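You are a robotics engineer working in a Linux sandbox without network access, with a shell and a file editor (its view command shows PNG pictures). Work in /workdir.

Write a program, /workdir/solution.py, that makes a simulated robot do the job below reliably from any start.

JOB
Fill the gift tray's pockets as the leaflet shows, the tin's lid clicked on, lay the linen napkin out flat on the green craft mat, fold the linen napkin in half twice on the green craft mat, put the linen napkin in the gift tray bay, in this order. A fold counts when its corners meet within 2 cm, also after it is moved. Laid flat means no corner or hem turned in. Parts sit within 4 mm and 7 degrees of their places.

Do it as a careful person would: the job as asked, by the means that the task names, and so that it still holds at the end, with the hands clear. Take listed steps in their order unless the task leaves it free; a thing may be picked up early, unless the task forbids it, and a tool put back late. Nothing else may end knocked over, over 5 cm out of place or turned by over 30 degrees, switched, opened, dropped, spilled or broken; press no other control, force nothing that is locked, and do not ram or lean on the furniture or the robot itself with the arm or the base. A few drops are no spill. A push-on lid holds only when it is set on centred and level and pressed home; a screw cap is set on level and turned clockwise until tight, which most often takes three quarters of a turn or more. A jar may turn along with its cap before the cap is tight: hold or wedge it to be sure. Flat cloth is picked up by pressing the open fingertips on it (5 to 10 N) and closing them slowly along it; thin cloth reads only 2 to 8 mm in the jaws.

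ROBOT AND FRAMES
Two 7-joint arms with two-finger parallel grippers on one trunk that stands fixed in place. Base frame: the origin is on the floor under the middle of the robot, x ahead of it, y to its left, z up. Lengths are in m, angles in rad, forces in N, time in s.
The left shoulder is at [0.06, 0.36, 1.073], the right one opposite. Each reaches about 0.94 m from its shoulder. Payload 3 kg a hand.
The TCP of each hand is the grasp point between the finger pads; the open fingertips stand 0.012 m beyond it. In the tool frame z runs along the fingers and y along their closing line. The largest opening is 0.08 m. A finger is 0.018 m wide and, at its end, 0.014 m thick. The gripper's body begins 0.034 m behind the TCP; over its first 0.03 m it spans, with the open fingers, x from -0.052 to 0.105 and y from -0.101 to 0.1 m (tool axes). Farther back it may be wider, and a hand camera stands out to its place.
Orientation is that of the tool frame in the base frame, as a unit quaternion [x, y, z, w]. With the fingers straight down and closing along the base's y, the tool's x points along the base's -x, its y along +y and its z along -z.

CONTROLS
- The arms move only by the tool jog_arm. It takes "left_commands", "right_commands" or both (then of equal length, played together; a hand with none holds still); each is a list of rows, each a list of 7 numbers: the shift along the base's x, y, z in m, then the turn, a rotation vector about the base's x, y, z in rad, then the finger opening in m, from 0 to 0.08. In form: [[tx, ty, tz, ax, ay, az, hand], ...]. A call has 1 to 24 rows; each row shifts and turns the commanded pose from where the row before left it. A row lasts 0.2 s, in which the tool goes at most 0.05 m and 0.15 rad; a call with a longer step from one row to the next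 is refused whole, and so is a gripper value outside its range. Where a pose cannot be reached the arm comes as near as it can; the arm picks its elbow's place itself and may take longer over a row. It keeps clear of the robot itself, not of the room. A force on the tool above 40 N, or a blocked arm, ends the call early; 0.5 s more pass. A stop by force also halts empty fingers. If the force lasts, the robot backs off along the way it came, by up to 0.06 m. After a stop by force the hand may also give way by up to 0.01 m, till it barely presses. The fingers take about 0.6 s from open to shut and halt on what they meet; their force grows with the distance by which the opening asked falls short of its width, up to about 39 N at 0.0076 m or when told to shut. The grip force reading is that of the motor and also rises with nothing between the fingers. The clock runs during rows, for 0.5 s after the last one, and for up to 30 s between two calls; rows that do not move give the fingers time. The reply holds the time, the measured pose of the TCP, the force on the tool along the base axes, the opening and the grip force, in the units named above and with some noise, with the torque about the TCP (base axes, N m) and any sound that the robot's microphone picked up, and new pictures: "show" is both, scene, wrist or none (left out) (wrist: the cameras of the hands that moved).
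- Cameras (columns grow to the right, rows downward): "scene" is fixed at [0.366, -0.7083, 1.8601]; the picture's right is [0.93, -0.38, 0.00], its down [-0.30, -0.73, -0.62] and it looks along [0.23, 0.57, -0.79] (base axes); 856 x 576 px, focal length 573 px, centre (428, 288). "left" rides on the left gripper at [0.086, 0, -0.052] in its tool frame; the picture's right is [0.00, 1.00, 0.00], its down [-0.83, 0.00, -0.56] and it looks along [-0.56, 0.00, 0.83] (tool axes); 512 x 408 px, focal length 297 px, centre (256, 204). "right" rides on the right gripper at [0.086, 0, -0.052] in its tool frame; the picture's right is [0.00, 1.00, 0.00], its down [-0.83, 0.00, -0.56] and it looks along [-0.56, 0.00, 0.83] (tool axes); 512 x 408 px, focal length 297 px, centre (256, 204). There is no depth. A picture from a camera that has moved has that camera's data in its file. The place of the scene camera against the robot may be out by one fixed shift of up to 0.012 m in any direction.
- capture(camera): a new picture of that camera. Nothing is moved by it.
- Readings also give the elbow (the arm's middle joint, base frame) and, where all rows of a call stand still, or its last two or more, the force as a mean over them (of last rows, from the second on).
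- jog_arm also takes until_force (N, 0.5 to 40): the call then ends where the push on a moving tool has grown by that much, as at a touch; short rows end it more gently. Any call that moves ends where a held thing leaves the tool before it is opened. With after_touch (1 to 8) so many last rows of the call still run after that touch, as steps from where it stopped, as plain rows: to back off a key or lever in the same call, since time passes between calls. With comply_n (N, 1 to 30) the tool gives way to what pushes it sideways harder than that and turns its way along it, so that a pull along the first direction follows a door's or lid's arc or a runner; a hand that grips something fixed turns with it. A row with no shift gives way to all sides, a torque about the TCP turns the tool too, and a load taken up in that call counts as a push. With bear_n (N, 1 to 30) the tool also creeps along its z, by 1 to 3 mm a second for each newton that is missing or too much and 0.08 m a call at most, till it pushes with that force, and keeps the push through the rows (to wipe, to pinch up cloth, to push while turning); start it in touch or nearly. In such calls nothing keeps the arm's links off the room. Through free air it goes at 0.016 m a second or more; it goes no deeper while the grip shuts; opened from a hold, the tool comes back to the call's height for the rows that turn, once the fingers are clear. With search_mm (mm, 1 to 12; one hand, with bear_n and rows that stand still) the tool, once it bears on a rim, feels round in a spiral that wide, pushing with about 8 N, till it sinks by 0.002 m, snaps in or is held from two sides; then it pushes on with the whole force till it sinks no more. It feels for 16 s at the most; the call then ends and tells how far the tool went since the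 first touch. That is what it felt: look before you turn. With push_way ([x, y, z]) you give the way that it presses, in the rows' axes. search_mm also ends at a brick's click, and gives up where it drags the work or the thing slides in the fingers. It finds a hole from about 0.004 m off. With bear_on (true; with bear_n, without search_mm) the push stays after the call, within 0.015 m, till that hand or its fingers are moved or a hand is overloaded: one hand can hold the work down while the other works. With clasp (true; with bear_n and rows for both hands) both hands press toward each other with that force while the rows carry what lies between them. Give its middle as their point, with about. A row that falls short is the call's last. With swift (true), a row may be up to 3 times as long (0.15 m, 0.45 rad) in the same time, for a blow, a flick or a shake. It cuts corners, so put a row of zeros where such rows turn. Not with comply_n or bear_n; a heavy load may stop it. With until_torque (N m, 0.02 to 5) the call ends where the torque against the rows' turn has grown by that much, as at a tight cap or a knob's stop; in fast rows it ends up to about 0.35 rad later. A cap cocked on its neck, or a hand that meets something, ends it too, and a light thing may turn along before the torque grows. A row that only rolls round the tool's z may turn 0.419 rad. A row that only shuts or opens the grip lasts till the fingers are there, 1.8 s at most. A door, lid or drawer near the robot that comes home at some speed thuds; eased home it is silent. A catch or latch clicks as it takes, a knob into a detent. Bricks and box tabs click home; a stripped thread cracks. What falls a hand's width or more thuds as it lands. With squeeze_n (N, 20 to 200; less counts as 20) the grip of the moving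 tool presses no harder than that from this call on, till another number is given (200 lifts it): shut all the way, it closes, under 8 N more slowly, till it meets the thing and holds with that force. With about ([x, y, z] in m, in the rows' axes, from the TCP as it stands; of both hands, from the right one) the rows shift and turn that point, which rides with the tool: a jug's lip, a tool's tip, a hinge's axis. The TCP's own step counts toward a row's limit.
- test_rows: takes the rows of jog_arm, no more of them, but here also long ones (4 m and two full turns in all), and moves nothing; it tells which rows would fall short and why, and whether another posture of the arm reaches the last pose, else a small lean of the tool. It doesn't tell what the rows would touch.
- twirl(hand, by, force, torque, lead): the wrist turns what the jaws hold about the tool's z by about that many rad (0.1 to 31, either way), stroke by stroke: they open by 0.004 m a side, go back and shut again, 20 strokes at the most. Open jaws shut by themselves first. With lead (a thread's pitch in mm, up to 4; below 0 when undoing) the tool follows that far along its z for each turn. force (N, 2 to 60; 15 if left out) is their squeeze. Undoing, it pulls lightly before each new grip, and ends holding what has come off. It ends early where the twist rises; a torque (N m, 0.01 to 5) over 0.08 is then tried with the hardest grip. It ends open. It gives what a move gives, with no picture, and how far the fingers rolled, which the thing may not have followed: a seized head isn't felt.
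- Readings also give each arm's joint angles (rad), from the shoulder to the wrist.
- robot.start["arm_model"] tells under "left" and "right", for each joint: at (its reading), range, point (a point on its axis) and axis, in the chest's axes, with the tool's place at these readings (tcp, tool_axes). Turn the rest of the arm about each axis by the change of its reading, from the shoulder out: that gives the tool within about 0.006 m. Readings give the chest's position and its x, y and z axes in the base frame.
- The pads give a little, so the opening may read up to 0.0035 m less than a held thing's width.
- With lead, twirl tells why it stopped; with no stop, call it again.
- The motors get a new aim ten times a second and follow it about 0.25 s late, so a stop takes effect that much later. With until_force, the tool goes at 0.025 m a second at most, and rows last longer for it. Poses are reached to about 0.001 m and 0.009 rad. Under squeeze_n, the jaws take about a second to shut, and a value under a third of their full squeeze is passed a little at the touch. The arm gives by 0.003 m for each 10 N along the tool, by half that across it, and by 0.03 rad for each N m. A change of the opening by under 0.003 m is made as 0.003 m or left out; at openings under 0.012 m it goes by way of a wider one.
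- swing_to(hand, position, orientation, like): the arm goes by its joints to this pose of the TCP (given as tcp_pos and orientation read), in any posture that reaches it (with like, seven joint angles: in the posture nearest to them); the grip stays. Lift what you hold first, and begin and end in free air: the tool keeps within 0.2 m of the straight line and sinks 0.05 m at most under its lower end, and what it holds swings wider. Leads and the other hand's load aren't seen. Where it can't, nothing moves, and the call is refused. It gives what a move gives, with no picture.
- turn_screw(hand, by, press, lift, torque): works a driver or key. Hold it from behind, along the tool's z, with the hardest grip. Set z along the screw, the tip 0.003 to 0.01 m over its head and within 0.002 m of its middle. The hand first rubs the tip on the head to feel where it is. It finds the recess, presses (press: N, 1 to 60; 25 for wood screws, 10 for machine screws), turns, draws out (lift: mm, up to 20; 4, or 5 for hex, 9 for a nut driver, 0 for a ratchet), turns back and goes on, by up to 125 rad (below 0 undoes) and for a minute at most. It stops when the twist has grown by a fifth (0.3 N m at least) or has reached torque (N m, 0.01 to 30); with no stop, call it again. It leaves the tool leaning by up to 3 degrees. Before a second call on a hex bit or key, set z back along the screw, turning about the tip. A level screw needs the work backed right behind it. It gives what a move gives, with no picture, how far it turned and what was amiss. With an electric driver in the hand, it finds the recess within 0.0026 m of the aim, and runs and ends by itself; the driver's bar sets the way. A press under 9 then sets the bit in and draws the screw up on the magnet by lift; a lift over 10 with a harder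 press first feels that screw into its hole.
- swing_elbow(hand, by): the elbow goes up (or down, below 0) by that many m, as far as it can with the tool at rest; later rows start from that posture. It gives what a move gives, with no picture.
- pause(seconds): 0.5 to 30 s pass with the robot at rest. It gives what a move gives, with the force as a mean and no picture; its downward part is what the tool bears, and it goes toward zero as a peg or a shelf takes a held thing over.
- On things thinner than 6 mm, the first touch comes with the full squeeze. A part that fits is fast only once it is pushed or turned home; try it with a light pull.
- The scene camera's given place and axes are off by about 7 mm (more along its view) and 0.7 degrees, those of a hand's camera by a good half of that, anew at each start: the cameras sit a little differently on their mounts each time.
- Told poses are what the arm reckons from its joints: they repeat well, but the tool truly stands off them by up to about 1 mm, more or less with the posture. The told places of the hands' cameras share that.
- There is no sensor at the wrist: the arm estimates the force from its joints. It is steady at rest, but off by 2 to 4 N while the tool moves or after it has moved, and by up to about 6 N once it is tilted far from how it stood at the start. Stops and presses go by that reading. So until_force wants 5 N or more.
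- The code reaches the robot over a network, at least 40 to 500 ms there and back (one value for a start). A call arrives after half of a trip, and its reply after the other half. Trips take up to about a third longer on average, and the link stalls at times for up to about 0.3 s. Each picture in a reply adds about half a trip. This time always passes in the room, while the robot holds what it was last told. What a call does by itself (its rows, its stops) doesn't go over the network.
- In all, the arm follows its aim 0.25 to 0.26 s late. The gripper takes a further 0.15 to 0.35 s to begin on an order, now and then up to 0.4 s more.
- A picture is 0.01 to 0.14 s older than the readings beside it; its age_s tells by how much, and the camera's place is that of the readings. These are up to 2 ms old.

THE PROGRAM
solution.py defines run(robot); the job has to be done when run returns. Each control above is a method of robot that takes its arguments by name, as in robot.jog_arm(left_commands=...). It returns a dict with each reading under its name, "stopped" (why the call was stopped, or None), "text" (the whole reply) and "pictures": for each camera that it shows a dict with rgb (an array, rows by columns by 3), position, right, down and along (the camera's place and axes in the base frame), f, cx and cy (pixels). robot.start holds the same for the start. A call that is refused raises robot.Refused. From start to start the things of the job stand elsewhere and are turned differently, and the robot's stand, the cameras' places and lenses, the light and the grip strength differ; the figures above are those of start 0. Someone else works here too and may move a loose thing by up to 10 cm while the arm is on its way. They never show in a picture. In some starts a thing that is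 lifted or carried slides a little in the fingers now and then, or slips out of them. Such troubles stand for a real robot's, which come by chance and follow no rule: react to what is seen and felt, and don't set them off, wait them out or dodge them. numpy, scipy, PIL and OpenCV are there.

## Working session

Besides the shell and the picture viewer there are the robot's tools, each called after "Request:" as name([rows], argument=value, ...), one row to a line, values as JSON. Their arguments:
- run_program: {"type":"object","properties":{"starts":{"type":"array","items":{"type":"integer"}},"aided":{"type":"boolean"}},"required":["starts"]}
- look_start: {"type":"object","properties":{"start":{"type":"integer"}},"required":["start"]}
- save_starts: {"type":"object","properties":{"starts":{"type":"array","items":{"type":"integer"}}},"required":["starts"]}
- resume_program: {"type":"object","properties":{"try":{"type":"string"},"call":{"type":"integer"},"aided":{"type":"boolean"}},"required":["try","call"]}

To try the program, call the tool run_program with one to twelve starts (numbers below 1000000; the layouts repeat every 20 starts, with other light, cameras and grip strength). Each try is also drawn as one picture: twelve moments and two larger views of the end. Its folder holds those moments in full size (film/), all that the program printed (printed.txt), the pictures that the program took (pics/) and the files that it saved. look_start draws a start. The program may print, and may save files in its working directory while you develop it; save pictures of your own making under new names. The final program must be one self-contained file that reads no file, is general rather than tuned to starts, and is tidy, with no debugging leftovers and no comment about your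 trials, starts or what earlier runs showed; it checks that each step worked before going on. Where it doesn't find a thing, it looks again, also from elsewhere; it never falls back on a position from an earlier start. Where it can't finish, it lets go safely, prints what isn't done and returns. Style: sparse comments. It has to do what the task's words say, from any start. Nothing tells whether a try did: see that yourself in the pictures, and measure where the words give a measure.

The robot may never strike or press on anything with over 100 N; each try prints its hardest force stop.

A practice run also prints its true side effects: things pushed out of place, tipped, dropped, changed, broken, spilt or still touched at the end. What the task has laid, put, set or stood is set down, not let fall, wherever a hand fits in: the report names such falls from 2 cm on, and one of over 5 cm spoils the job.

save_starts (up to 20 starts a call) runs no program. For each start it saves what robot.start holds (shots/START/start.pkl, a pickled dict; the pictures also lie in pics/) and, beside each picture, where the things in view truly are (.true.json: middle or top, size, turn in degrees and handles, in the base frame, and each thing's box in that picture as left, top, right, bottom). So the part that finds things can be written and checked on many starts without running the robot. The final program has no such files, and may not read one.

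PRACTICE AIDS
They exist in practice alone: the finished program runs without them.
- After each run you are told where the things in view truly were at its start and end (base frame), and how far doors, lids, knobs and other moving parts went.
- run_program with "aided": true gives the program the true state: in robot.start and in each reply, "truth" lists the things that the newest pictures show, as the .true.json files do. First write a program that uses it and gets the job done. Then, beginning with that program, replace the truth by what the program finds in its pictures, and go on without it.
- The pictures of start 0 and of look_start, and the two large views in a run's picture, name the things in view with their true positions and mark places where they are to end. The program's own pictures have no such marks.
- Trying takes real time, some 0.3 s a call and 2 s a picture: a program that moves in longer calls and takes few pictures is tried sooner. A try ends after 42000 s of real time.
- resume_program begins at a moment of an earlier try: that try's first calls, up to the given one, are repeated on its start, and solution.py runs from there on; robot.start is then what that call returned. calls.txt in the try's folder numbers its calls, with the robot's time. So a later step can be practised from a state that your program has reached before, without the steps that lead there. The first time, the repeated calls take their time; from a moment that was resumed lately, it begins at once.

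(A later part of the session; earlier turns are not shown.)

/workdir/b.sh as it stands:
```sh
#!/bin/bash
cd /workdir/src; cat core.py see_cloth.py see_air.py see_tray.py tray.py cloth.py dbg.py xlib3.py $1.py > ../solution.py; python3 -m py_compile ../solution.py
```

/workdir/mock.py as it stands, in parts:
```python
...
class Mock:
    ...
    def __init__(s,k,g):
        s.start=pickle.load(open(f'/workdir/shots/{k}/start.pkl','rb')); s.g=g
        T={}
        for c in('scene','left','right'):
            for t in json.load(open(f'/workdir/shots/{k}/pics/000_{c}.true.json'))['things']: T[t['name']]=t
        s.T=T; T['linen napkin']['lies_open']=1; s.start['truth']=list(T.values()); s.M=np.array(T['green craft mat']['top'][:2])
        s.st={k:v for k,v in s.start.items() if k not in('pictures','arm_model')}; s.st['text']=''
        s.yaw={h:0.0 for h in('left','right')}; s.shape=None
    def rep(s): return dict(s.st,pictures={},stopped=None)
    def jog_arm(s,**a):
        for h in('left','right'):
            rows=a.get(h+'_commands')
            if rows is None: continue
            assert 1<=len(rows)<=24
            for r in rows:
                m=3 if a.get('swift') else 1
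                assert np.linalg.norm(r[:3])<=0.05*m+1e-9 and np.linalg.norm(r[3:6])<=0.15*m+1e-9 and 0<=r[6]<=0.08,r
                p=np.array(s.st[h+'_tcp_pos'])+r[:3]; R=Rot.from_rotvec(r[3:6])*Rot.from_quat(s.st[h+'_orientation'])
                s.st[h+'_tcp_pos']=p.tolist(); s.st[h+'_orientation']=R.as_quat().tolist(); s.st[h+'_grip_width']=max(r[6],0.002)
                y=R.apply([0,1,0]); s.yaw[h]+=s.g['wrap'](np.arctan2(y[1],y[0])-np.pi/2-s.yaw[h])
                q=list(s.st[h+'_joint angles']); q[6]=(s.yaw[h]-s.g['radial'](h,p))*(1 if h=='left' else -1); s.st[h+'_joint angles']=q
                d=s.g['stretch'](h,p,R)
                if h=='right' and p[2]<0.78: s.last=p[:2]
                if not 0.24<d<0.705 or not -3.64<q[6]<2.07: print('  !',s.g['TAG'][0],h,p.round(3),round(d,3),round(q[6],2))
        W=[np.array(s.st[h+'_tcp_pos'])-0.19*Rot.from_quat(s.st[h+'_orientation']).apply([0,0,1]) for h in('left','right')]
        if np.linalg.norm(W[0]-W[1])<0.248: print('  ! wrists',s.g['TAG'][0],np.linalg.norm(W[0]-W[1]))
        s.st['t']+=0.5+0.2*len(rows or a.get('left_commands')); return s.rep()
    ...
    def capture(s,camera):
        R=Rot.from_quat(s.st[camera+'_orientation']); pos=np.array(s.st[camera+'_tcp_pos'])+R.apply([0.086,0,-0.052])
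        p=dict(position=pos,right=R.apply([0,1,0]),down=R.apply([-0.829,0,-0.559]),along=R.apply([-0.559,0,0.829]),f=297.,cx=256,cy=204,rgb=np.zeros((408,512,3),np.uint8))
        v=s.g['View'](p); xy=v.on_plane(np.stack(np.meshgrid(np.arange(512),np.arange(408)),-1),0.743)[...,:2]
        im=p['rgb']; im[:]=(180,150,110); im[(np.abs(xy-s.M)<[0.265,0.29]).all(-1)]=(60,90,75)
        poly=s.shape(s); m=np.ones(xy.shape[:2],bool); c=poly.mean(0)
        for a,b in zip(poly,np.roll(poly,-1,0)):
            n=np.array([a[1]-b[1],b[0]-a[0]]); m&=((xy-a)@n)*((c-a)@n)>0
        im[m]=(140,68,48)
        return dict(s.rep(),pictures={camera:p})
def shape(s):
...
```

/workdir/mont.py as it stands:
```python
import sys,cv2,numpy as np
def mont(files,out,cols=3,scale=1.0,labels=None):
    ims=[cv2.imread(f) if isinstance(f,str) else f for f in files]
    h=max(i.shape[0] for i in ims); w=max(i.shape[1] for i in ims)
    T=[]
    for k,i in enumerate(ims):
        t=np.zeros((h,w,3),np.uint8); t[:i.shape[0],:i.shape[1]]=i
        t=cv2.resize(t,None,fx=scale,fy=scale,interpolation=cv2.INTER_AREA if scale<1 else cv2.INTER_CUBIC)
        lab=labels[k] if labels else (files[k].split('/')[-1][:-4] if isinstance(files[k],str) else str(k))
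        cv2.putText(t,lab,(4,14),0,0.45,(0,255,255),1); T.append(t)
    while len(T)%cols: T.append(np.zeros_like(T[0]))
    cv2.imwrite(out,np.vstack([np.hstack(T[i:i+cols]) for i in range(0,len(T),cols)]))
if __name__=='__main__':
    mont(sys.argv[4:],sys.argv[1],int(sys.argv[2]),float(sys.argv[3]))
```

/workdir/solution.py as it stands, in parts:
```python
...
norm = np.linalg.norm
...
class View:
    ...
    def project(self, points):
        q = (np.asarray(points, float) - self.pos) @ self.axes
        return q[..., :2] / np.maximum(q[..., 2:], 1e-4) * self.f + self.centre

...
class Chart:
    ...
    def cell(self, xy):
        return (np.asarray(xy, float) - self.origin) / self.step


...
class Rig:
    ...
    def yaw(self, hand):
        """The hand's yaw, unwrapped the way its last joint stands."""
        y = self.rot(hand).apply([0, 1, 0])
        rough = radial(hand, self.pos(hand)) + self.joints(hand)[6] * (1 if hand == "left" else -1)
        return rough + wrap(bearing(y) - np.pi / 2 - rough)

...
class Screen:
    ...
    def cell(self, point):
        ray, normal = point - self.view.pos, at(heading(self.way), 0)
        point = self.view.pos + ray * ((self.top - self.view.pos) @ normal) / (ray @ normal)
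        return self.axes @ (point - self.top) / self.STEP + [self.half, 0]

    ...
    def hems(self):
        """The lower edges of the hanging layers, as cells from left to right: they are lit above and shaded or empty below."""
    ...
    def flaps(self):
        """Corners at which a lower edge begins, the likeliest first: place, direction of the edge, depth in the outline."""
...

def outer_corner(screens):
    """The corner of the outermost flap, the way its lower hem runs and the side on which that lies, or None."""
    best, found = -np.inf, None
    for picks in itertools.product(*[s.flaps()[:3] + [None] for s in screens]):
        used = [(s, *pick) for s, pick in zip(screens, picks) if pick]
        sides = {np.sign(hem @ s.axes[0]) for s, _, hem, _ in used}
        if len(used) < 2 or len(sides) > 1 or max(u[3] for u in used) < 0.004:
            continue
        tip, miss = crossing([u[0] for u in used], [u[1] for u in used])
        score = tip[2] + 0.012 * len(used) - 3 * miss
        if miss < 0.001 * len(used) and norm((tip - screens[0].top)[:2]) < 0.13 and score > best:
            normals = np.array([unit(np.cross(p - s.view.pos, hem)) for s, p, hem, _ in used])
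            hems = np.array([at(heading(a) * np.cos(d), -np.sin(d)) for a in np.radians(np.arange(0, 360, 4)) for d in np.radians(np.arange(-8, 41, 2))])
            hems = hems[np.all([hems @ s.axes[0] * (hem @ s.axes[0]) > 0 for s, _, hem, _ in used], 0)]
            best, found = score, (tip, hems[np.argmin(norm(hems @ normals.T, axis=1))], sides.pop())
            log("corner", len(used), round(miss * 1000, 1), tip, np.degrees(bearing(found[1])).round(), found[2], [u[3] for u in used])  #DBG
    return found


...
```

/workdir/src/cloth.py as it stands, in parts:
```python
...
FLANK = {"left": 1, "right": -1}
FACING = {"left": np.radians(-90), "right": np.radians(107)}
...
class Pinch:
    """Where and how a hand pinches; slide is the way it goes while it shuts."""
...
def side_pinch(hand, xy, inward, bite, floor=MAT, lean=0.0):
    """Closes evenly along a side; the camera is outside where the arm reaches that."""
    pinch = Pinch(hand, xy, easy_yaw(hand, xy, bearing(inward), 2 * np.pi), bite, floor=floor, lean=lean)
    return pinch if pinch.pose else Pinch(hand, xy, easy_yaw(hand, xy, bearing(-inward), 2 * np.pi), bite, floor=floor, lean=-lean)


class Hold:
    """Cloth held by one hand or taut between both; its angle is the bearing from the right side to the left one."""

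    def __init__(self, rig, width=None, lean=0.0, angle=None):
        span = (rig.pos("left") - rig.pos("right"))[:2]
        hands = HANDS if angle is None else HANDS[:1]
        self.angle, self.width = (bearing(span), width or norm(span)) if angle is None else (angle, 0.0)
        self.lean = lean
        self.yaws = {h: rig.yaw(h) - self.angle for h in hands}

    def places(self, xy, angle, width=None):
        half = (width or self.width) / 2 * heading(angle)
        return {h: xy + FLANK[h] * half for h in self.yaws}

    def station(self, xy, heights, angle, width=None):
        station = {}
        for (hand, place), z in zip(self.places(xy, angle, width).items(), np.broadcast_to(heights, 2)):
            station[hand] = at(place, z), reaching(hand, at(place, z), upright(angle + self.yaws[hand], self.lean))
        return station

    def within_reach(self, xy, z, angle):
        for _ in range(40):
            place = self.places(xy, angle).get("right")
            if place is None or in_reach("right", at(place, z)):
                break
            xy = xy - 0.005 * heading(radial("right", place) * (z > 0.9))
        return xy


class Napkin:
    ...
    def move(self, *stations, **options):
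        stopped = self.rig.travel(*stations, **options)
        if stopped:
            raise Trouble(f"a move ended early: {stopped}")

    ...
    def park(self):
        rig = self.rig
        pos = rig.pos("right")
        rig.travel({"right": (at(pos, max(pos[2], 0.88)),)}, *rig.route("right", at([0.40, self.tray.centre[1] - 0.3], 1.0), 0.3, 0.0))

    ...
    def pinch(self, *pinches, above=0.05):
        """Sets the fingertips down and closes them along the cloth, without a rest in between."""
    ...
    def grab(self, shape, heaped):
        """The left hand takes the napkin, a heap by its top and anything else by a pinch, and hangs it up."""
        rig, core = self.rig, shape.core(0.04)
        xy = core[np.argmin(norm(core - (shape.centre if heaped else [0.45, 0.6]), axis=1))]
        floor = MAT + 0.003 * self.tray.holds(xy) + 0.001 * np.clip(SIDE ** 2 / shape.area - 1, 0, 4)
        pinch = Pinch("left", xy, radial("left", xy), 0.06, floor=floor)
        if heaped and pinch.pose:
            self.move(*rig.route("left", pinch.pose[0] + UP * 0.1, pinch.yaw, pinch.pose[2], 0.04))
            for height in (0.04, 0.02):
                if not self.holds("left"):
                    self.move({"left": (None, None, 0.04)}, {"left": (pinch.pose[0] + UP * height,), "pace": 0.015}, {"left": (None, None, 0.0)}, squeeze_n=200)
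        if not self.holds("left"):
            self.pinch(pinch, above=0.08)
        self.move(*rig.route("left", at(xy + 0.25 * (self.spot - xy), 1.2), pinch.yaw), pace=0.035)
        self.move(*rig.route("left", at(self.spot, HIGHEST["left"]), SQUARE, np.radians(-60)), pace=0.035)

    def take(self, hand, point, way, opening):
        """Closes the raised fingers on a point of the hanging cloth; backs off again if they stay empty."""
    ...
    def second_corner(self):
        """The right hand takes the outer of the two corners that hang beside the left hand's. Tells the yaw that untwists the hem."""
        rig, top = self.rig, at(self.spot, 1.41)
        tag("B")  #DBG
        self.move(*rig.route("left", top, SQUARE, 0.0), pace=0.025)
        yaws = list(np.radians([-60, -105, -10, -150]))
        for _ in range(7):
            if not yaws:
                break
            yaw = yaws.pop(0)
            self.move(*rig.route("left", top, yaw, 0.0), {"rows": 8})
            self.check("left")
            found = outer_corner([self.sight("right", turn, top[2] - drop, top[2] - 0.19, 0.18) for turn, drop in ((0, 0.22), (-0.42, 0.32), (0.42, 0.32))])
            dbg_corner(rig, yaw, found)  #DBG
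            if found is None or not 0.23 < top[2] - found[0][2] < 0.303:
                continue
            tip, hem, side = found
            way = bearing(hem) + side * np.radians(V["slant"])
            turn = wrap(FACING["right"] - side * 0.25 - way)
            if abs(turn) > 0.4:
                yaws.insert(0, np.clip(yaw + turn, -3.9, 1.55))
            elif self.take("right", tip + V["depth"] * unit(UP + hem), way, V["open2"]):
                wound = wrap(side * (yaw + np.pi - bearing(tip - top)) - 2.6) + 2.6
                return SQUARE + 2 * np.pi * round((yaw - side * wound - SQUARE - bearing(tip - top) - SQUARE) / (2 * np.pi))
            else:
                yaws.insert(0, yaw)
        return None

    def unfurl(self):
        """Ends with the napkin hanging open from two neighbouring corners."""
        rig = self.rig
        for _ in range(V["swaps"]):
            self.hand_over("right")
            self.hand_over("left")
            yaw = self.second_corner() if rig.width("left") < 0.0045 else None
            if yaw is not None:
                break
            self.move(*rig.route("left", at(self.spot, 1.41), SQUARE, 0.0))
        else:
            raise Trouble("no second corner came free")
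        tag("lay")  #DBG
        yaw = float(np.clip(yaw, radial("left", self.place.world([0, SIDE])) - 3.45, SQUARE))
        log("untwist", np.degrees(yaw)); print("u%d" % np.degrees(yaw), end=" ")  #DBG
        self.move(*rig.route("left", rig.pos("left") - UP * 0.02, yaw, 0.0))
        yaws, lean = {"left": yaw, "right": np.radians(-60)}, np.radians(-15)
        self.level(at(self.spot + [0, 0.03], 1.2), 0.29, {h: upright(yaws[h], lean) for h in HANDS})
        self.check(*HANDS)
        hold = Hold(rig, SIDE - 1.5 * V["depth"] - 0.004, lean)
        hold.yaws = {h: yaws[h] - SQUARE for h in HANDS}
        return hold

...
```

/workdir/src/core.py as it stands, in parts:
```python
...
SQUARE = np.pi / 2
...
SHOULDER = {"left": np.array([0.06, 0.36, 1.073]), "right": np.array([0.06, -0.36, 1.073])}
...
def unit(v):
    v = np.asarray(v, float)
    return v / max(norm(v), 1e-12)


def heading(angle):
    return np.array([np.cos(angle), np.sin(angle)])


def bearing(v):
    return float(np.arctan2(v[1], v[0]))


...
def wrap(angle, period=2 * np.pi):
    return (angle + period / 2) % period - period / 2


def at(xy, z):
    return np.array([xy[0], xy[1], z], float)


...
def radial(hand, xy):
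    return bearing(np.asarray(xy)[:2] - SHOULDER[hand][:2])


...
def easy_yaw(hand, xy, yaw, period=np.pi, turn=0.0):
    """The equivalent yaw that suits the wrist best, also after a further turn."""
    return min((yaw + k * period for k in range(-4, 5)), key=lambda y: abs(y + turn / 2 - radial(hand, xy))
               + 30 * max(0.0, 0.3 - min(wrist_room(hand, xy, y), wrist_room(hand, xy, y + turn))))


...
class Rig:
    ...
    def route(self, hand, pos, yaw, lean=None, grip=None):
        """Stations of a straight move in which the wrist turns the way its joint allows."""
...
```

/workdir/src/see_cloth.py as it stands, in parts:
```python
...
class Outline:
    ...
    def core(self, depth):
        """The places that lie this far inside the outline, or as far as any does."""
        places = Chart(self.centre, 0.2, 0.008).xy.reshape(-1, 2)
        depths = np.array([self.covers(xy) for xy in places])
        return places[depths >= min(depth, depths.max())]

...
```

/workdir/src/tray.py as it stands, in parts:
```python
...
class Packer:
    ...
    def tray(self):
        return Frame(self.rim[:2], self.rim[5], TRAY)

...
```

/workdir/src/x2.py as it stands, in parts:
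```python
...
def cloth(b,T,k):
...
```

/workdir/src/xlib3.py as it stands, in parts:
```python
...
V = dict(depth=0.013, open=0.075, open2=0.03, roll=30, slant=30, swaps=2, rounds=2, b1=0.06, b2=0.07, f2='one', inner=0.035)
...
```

```bash
cd /workdir; python3 - <<'EOF'
s=open('mock.py').read()
a=s.index("        poly=s.shape(s)")
s=s[:a]+'''        g=s.g; t=g['TAG'][0]; H=g['heading']; nap=g['NAP'][0]
        if t.startswith('tip') or t=='B':
            h='left' if t in('B','tip right') else 'right'; A=np.array(s.st[h+'_tcp_pos']); side=s.side; im[:]=(190,185,175)
            u=np.linspace(0,1,61); phi=s.yaw[h]+np.pi-side*3.7+side*u*7.5
            P=A+np.c_[(0.06-0.03*u)[:,None]*H(phi).T,-np.interp(u,[0,.3,.42,.5,.58,.7,1],[.275,.33,.38,.44,.38,.34,.32])]
            for i in np.argsort(-np.linalg.norm((P[:-1]-pos)[:,:2],axis=1)):
                out=(pos-P[i])[:2]@H(phi[i])>0; k=(1-0.9*u[i]) if out else 0.3
                cv2.fillConvexPoly(im,np.int32(v.project([A,P[i],P[i+1]])*16),tuple(np.array([170,80,55])*max(k,.3)),cv2.LINE_AA,4)
            s.T['linen napkin']['own_corners']=[A,P[0],P[30],P[60]]; cv2.imwrite('last.png',im[...,::-1])
        else:
            sq=np.array([[0,0],[1,0],[1,1],[0,1.]]); W=nap.place.world if nap.place else None
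            poly=(s.M+[0.02,-0.5]+sq*0.15 if t=='mat' or g['ROUND'][0]==1 else W([.05,.02]+sq*[.165,.335]) if t=='o1' else W([.0,.003]+sq*[.335,.165]) if t=='o1b'
                  else W([.08,.1]+sq*.165) if t=='o2' else s.M+[-0.2,-0.52]+sq*0.167 if t=='o3' else W(sq*.335))
            m=np.ones(xy.shape[:2],bool); c=poly.mean(0)
            for a,b in zip(poly,np.roll(poly,-1,0)):
                n=np.array([a[1]-b[1],b[0]-a[0]]); m&=((xy-a)@n)*((c-a)@n)>0
            im[m]=(140,68,48)
        return dict(s.rep(),pictures={camera:p})
if __name__=='__main__':
    src=open('/workdir/solution.py').read(); os.chdir('/workdir/mockdir')
    for k in map(int,sys.argv[1:]):
        g={}; exec(compile(src,'solution','exec'),g); g['NAP']=[]; g['ROUND']=[0]; t0=g['tag']; g['tag']=lambda t,g=g,t0=t0:(t0(t),g['ROUND'].__setitem__(0,g['ROUND'][0]+(t=='o')))
        init=g['Napkin'].__init__
        def ini(self,*a,init=init,g=g): init(self,*a); g['NAP'].append(self)
        g['Napkin'].__init__=ini
        m=Mock(k,g); m.side=[-1,1][k%2]; m.T['linen napkin'].setdefault('own_corners',np.zeros((4,3)))
        g['Packer'].prepare=lambda self,m=m:setattr(self,'rim',np.r_[m.M+[-0.12,-0.48],0.768,0,0,0]); g['Packer'].fill=lambda self:None
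        print('start',k); g['run'](m); print(' t',round(m.st['t']))
'''
s=s.replace("if not 0.24<d<0.705 or not -3.64<q[6]<2.07: print(","if (not 0.24<d<0.705 or not -3.64<q[6]<2.07) and (s.g['TAG'][0],h) not in s.said: s.said.add((s.g['TAG'][0],h)); print(").replace("s.shape=None","s.said=set()")
open('mock.py','w').write(s)
EOF
python3 mock.py 3 13 8 1 4; grep -E 'TIP|CORNER|TAKE|widths' mockdir/log.txt
```

```text
start 3
  ! grab left [0.663 0.143 1.256] 0.71 0.38
w7hp6-python3-3.13.15/lib/python3.13/json/encoder.py", line 263, in iterencode
    return _iterencode(o, 0)
    raise TypeError(f'Object of type {o.__class__.__name__} '
                    f'is not JSON serializable')
TypeError: Object of type ndarray is not JSON serializable

 t 22
start 13
w7hp6-python3-3.13.15/lib/python3.13/json/encoder.py", line 263, in iterencode
    return _iterencode(o, 0)
    raise TypeError(f'Object of type {o.__class__.__name__} '
                    f'is not JSON serializable')
TypeError: Object of type ndarray is not JSON serializable

 t 23
start 8
!grab in is out of reach; =1.00 @11 o1 [22, 122] h66 o1b [22, 122] h66 o2 [181, 193] h66 o3 [181, 193] h66  t 96
start 1
  ! grab left [ 0.574 -0.033  1.25 ] 0.708 0.33
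  ! tip right left [0.48 0.12 1.5 ] 0.596 2.09
w7hp6-python3-3.13.15/lib/python3.13/json/encoder.py", line 263, in iterencode
    return _iterencode(o, 0)
    raise TypeError(f'Object of type {o.__class__.__name__} '
                    f'is not JSON serializable')
TypeError: Object of type ndarray is not JSON serializable

 t 23
start 4
  ! grab left [ 0.636 -0.033  1.25 ] 0.713 0.34
  ! tip right left [0.48 0.12 1.5 ] 0.596 2.09
w7hp6-python3-3.13.15/lib/python3.13/json/encoder.py", line 263, in iterencode
    return _iterencode(o, 0)
    raise TypeError(f'Object of type {o.__class__.__name__} '
                    f'is not JSON serializable')
TypeError: Object of type ndarray is not JSON serializable

 t 23
```

```bash
cd /workdir; sed -i "s/=\[A,P\[0\],P\[30\],P\[60\]\]/=np.array([A,P[0],P[30],P[60]]).tolist()/; s/np.zeros((4,3)))/np.zeros((4,3)).tolist())/" mock.py; python3 - <<'EOF'
s=open('src/cloth.py').read()
s=s.replace("""        xy = core[np.argmin(norm(core - (shape.centre if heaped else [0.45, 0.6]), axis=1))]
""","""        beyond = np.abs(norm(core - SHOULDER["left"][:2], axis=1) - 0.59) - 0.23
        xy = core[np.argmin(norm(core - (shape.centre if heaped else [0.45, 0.6]), axis=1) + 10 * np.maximum(beyond, 0))]
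""")
s=s.replace("""        self.move(*rig.route("left", at(xy + 0.25 * (self.spot - xy), 1.2), pinch.yaw), pace=0.035)
""","""        self.move(*rig.route("left", at(xy + 0.1 * (self.spot - xy), 1.0), pinch.yaw), pace=0.035)
        self.move(*rig.route("left", at(xy + 0.6 * (self.spot - xy), 1.25), 0.3), pace=0.035)
""")
open('src/cloth.py','w').write(s)
EOF
./b.sh x22; python3 mock.py 3 13 8 1 4; grep -E 'TIP|CORNER|TAKE|widths' mockdir/log.txt
```

```text
start 3
  ! tip right right [ 0.467 -0.005  1.059] 0.406 2.1
r20/12   ! tip left right [0.48  0.076 1.346] 0.612 2.08
l20/12   ! B right [ 0.467 -0.005  1.081] 0.401 2.1
..????r20/12 l20/12 ..????!B d corner came free; =1.00 @168   ! F1 right [0.578 0.256 0.801] 0.665 -3.7
o1 [72, 139] h66 o2 [321, 442] h66 o3 [321, 442] h66  t 300
start 13
  ! tip right right [ 0.467 -0.005  1.059] 0.406 2.1
r20/12   ! tip left right [0.48  0.076 1.346] 0.612 2.08
l20/12   ! B right [ 0.467 -0.005  1.081] 0.401 2.1
..????r20/12 l20/12 ..????!B d corner came free; =1.00 @168 o1 [72, 139] h66 o1b [72, 139] h66 o2 [321, 442] h66   ! wrists T 0.23464698735693543
  ! wrists T 0.23464698735693543
o3 [321, 442] h66  t 315
start 8
  ! tip right right [ 0.467 -0.024  1.059] 0.399 2.08
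r20/12   ! tip left right [0.48  0.072 1.361] 0.614 2.07
l20/13   ! B right [ 0.467 -0.024  1.081] 0.394 2.08
?.???r20/12 l20/13 ?.???!B d corner came free; =1.00 @152 o1 [72, 139] h66 o1b [72, 139] h66 o2 [321, 442] h66 o3 [321, 442] h66  t 289
start 1
  ! grab left [0.48 0.12 1.5 ] 0.596 2.09
  ! tip right left [0.48 0.12 1.5 ] 0.596 2.09
  ! tip right right [ 0.435 -0.058  1.04 ] 0.356 2.12
r20/12   ! tip left right [0.48  0.073 1.393] 0.62 2.07
l20/12   ! B left [0.48  0.138 1.397] 0.659 2.08
  ! B right [ 0.435 -0.058  1.048] 0.354 2.12
..????r20/12 l20/12 ..????!B d corner came free; =1.00 @168 o1 [72, 139] h66 o2 [321, 442] h66   ! wrists T 0.2400636297832143
o3 [321, 442] h66  t 290
start 4
  ! grab left [0.48 0.12 1.5 ] 0.596 2.09
  ! tip right left [0.48 0.12 1.5 ] 0.596 2.09
  ! tip right right [ 0.435 -0.058  1.04 ] 0.356 2.12
r20/12   ! tip left right [0.48  0.073 1.393] 0.62 2.07
l20/13   ! B left [0.48  0.138 1.397] 0.659 2.08
  ! B right [ 0.435 -0.058  1.048] 0.354 2.12
?.???r20/12 l20/13 ?.???!B d corner came free; =1.00 @152 o1 [72, 139] h66 o2 [321, 442] h66 o3 [321, 442] h66  t 267
widths [22. 25. 15.]
TIP left hang [  0. 275. 320. 440.] [-0. -0. -0.] 125.00000000000001
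TAKE right 125.0 0.002 12.959272781795875
widths [24. 19. 24.]
TIP right hang [  0. 275. 320. 440.] [-0. -0.  0.] 75.0
TAKE left -105.0 0.002 13.204702709174601
CORNER yaw -60.0 B [  53.  -28. -275.] D [  -4.  -30. -320.] None
CORNER yaw -105.0 B [  18.  -57. -275.] D [ -24.  -18. -320.] ('err', [0.0, 1.0, -1.0], 180, -1)
CORNER yaw -134.0 B [ -12.  -59. -275.] D [ -30.   -4. -320.] None
CORNER yaw -10.0 B [  56.   22. -275.] D [  20.  -22. -320.] None
CORNER yaw -150.0 B [ -28.  -53. -275.] D [ -30.    4. -320.] None
widths [22. 25. 15.]
TIP left hang [  0. 275. 320. 440.] [-0. -0. -0.] 125.00000000000001
TAKE right 125.0 0.002 12.959272781795878
widths [24. 19. 24.]
TIP right hang [  0. 275. 320. 440.] [-0. -0.  0.] 75.0
TAKE left -105.0 0.002 13.20470270917504
CORNER yaw -60.0 B [  53.  -28. -275.] D [  -4.  -30. -320.] None
CORNER yaw -105.0 B [  18.  -57. -275.] D [ -24.  -18. -320.] ('err', [0.0, 1.0, -1.0], 180, -1)
CORNER yaw -134.0 B [ -12.  -59. -275.] D [ -30.   -4. -320.] None
CORNER yaw -10.0 B [  56.   22. -275.] D [  20.  -22. -320.] None
CORNER yaw -150.0 B [ -28.  -53. -275.] D [ -30.    4. -320.] None
```

```bash
cd /workdir; cat > t_m.py <<'EOF'
import mock,os,numpy as np,cv2
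from mont import mont
src=open('/workdir/solution.py').read(); os.chdir('/workdir/mockdir')
g={}; exec(compile(src,'solution','exec'),g); g['NAP']=[]; g['ROUND']=[0]; t0=g['tag']; g['tag']=lambda t,g=g,t0=t0:(t0(t),g['ROUND'].__setitem__(0,g['ROUND'][0]+(t=='o')))
init=g['Napkin'].__init__
def ini(self,*a): init(self,*a); g['NAP'].append(self)
g['Napkin'].__init__=ini
m=mock.Mock(4,g); m.side=-1; m.T['linen napkin'].setdefault('own_corners',np.zeros((4,3)).tolist())
g['Packer'].prepare=lambda self,m=m:setattr(self,'rim',np.r_[m.M+[-0.12,-0.48],0.768,0,0,0])
F=[]; oc=g['outer_corner']
def f(S):
    for s in S:
        im=np.uint8(np.clip(np.exp(s.light)*1.3,0,255))[...,::-1].copy()
        for h in s.hems()[0]: im[np.int32(h[:,1]),np.int32(h[:,0])]=(0,255,255)
        for sc,(pt,hem,ins) in enumerate(s.flaps()[:3]):
            q=np.int32(s.cell(pt).round()); cv2.putText(im,'%d'%sc,tuple(q+[-8,-4]),0,0.35,(255,0,0),1)
        F.append(im[:,50:250])
    return oc(S)
g['outer_corner']=f; g['run'](m); mont(F[:9],'../v/a.png',9,0.85)
EOF
python3 t_m.py >/dev/null
```

```text
(no output)
```

View /workdir/v/a.png

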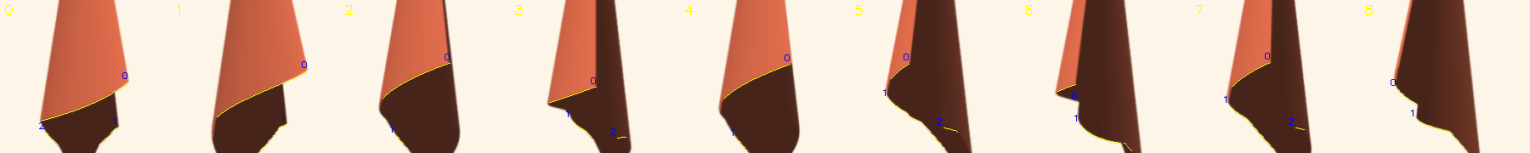

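```bash
cd /workdir; python3 - <<'EOF'
s=open('mock.py').read()
s=s.replace("for i in np.argsort(-np.linalg.norm((P[:-1]-pos)[:,:2],axis=1)):","for i in sorted(range(60),key=lambda i:((pos-P[i])[:2]@H(phi[i])>0,-i)):")
s=s.replace("not -3.64<q[6]<2.07)","(not -3.64<q[6]<2.07 and R.apply([0,0,1])[2]<-0.8))")
open('mock.py','w').write(s)
s=open('src/cloth.py').read()
s=s.replace('at([0.40, self.tray.centre[1] - 0.3], 1.0), 0.3, 0.0','at([0.40, self.tray.centre[1] - 0.32], 1.02), 0.3, 0.0')
open('src/cloth.py','w').write(s)
EOF
./b.sh x22; python3 mock.py 3 13 8 4 1; grep -E 'CORNER|TAKE' mockdir/log.txt
```

```text
start 3
r20/12 l20/12 ..????r20/12 l20/12 ..????!B d corner came free; =1.00 @168   ! F1 right [0.578 0.256 0.802] 0.664 -3.7
o1 [72, 139] h66 o2 [321, 442] h66 o3 [321, 442] h66  t 300
start 13
r20/12 l20/12 ..????r20/12 l20/12 ..????!B d corner came free; =1.00 @168 o1 [72, 139] h66 o1b [72, 139] h66 o2 [321, 442] h66 o3 [321, 442] h66  t 315
start 8
r20/12 l20/13 ?.???r20/12 l20/13 ?.???!B d corner came free; =1.00 @152 o1 [72, 139] h66 o1b [72, 139] h66 o2 [321, 442] h66 o3 [321, 442] h66  t 290
start 4
r20/12 l20/13   ! B left [0.48  0.138 1.397] 0.659 2.08
?.???  ! tip right left [0.48  0.12  1.421] 0.668 2.09
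r20/12 l20/13 ?.???!B d corner came free; =1.00 @152 o1 [72, 139] h66 o2 [321, 442] h66 o3 [321, 442] h66  t 267
start 1
r20/12 l20/12   ! B left [0.48  0.138 1.397] 0.659 2.08
..????  ! tip right left [0.48  0.12  1.421] 0.668 2.09
r20/12 l20/12 ..????!B d corner came free; =1.00 @168 o1 [72, 139] h66 o2 [321, 442] h66 o3 [321, 442] h66  t 290
TAKE right 120.0 0.002 12.441848251901641
TAKE left -110.0 0.002 12.810105886392641
CORNER yaw -60.0 B [  -2.  -60. -275.] D [  28.  -11. -320.] ('err', [-1.0, -1.0, -1.0], 12, 1)
CORNER yaw -9.0 B [  45.  -40. -275.] D [  26.   14. -320.] ('err', [3.0, -4.0, -1.0], -4, 1)
CORNER yaw 57.0 B [  54.   26. -275.] D [  -3.   30. -320.] None
CORNER yaw -105.0 B [ -44.  -41. -275.] D [  12.  -28. -320.] None
CORNER yaw -10.0 B [  45.  -40. -275.] D [  27.   14. -320.] None
CORNER yaw -150.0 B [ -60.    2. -275.] D [ -11.  -28. -320.] None
TAKE right 120.0 0.002 12.441848251902528
TAKE left -110.0 0.002 12.81010588639286
CORNER yaw -60.0 B [  -2.  -60. -275.] D [  28.  -11. -320.] ('err', [-1.0, -1.0, -1.0], 12, 1)
CORNER yaw -9.0 B [  45.  -40. -275.] D [  26.   14. -320.] ('err', [3.0, -4.0, -1.0], -4, 1)
CORNER yaw 57.0 B [  54.   26. -275.] D [  -3.   30. -320.] None
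CORNER yaw -105.0 B [ -44.  -41. -275.] D [  12.  -28. -320.] None
CORNER yaw -10.0 B [  45.  -40. -275.] D [  27.   14. -320.] None
CORNER yaw -150.0 B [ -60.    2. -275.] D [ -11.  -28. -320.] None
```

```bash
cd /workdir; python3 - <<'EOF'
s=open('src/cloth.py').read()
a=s.index("            tip, hem, side = found"); b=s.index("            else:\n                yaws.insert(0, yaw)")
s=s[:a]+'''            tip, _, side = found
            way = bearing(top - tip)
            turn = wrap(FACING["right"] - side * 0.25 - way)
            if abs(turn) > 0.35:
                yaws.insert(0, np.clip(yaw + turn, -3.9, 1.55))
            elif self.take("right", tip + V["depth"] * unit(at(heading(way - side * 0.55), 0.8)), way, V["open2"]):
                wound = wrap(side * (yaw - way) - 2.6) + 2.6
                return SQUARE + 2 * np.pi * round((yaw - side * wound - way) / (2 * np.pi))
'''+s[b:]
open('src/cloth.py','w').write(s)
EOF
./b.sh x22; python3 mock.py 3 13 8 4 1; grep -E 'CORNER|TAKE' mockdir/log.txt
```

```text
start 3
r20/12 l20/12 .B20/11 u-164   ! lay right [0.428 0.269 0.78 ] 0.625 2.09
=1.00 @61   ! F1 right [0.578 0.256 0.802] 0.664 -3.7
o1 [72, 139] h66 o2 [321, 442] h66 o3 [321, 442] h66  t 161
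start 13
r20/12 l20/12 .B20/11 u-155   ! lay right [0.429 0.285 0.835] 0.632 2.1
=1.00 @61 o1 [72, 139] h66 o1b [72, 139] h66 o2 [321, 442] h66 o3 [321, 442] h66  t 176
start 8
r20/12 l20/13 ?.B20/12 u90 =1.00 @68 o1 [72, 139] h66 o1b [72, 139] h66 o2 [321, 442] h66 o3 [321, 442] h66  t 182
start 4
r20/12 l20/13   ! B left [0.48  0.138 1.397] 0.659 2.08
?.B20/12 u90   ! lay left [0.48 0.12 1.39] 0.657 2.09
=1.00 @68 o1 [72, 139] h66 o2 [321, 442] h66 o3 [321, 442] h66  t 158
start 1
r20/12 l20/12   ! B left [0.48  0.138 1.397] 0.659 2.08
.B20/11 u-197 =1.00 @61 o1 [72, 139] h66 o2 [321, 442] h66 o3 [321, 442] h66  t 152
TAKE right 120.0 0.002 12.441848251901641
TAKE left -110.0 0.002 12.810105886392641
CORNER yaw -60.0 B [  -2.  -60. -275.] D [  28.  -11. -320.] ('err', [-1.0, -1.0, -1.0], 12, 1)
TAKE right 87.0 0.002 11.171548266160515
```

```bash
cd /workdir; python3 - <<'EOF'
s=open('src/cloth.py').read()
a=s.index('    """Closes evenly along a side;'); b=s.index("class Hold:")
s=s[:a]+'''    """Closes evenly along a side with the camera outside, a little askew where the arm reaches no other way."""
    yaw = easy_yaw(hand, xy, bearing(inward), 2 * np.pi)
    pinches = [Pinch(hand, xy, yaw + FLANK[hand] * skew, bite, floor=floor, lean=lean) for skew in np.arange(0, 0.5, 0.06)]
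    return next((p for p in pinches if p.pose), pinches[0])


'''+s[b:]
s=s.replace('rig.route("left", top, SQUARE, 0.0)','rig.route("left", top, 1.5, 0.0)').replace('at(self.spot, 1.41), SQUARE, 0.0','at(self.spot, 1.41), 1.5, 0.0').replace("- 3.45, SQUARE))","- 3.45, 1.5))").replace("-3.9, 1.55","-3.9, 1.5")
s=s.replace('"right": np.radians(-60)}','"right": radial("right", self.place.centre) - 1.96}')
open('src/cloth.py','w').write(s)
EOF
./b.sh x22; python3 mock.py 3 13 8 4 1 10
```

```text
start 3
r20/12 l20/12 .B20/11 u-164 =1.00 @61 o1 [72, 139] h66 o2 [321, 442] h66 o3 [321, 442] h66  t 152
start 13
r20/12 l20/12 .B20/11 u-155 =1.00 @61 o1 [72, 139] h66 o1b [72, 139] h66 o2 [321, 442] h66 o3 [321, 442] h66  t 176
start 8
r20/12 l20/13 ?.B20/12 u85 =1.00 @68 o1 [72, 139] h66 o1b [72, 139] h66 o2 [321, 442] h66 o3 [321, 442] h66  t 182
start 4
r20/12 l20/13 ?.B20/12 u85 =1.00 @68 o1 [72, 139] h66 o2 [321, 442] h66 o3 [321, 442] h66  t 158
start 1
r20/12 l20/12 .B20/11 u-197 =1.00 @61 o1 [72, 139] h66 o2 [321, 442] h66 o3 [321, 442] h66  t 152
start 10
r20/12 l20/13 ?.B20/12 u85 =1.00 @68 o1 [72, 139] h66 o2 [321, 442] h66 o3 [321, 442] h66  t 160
```

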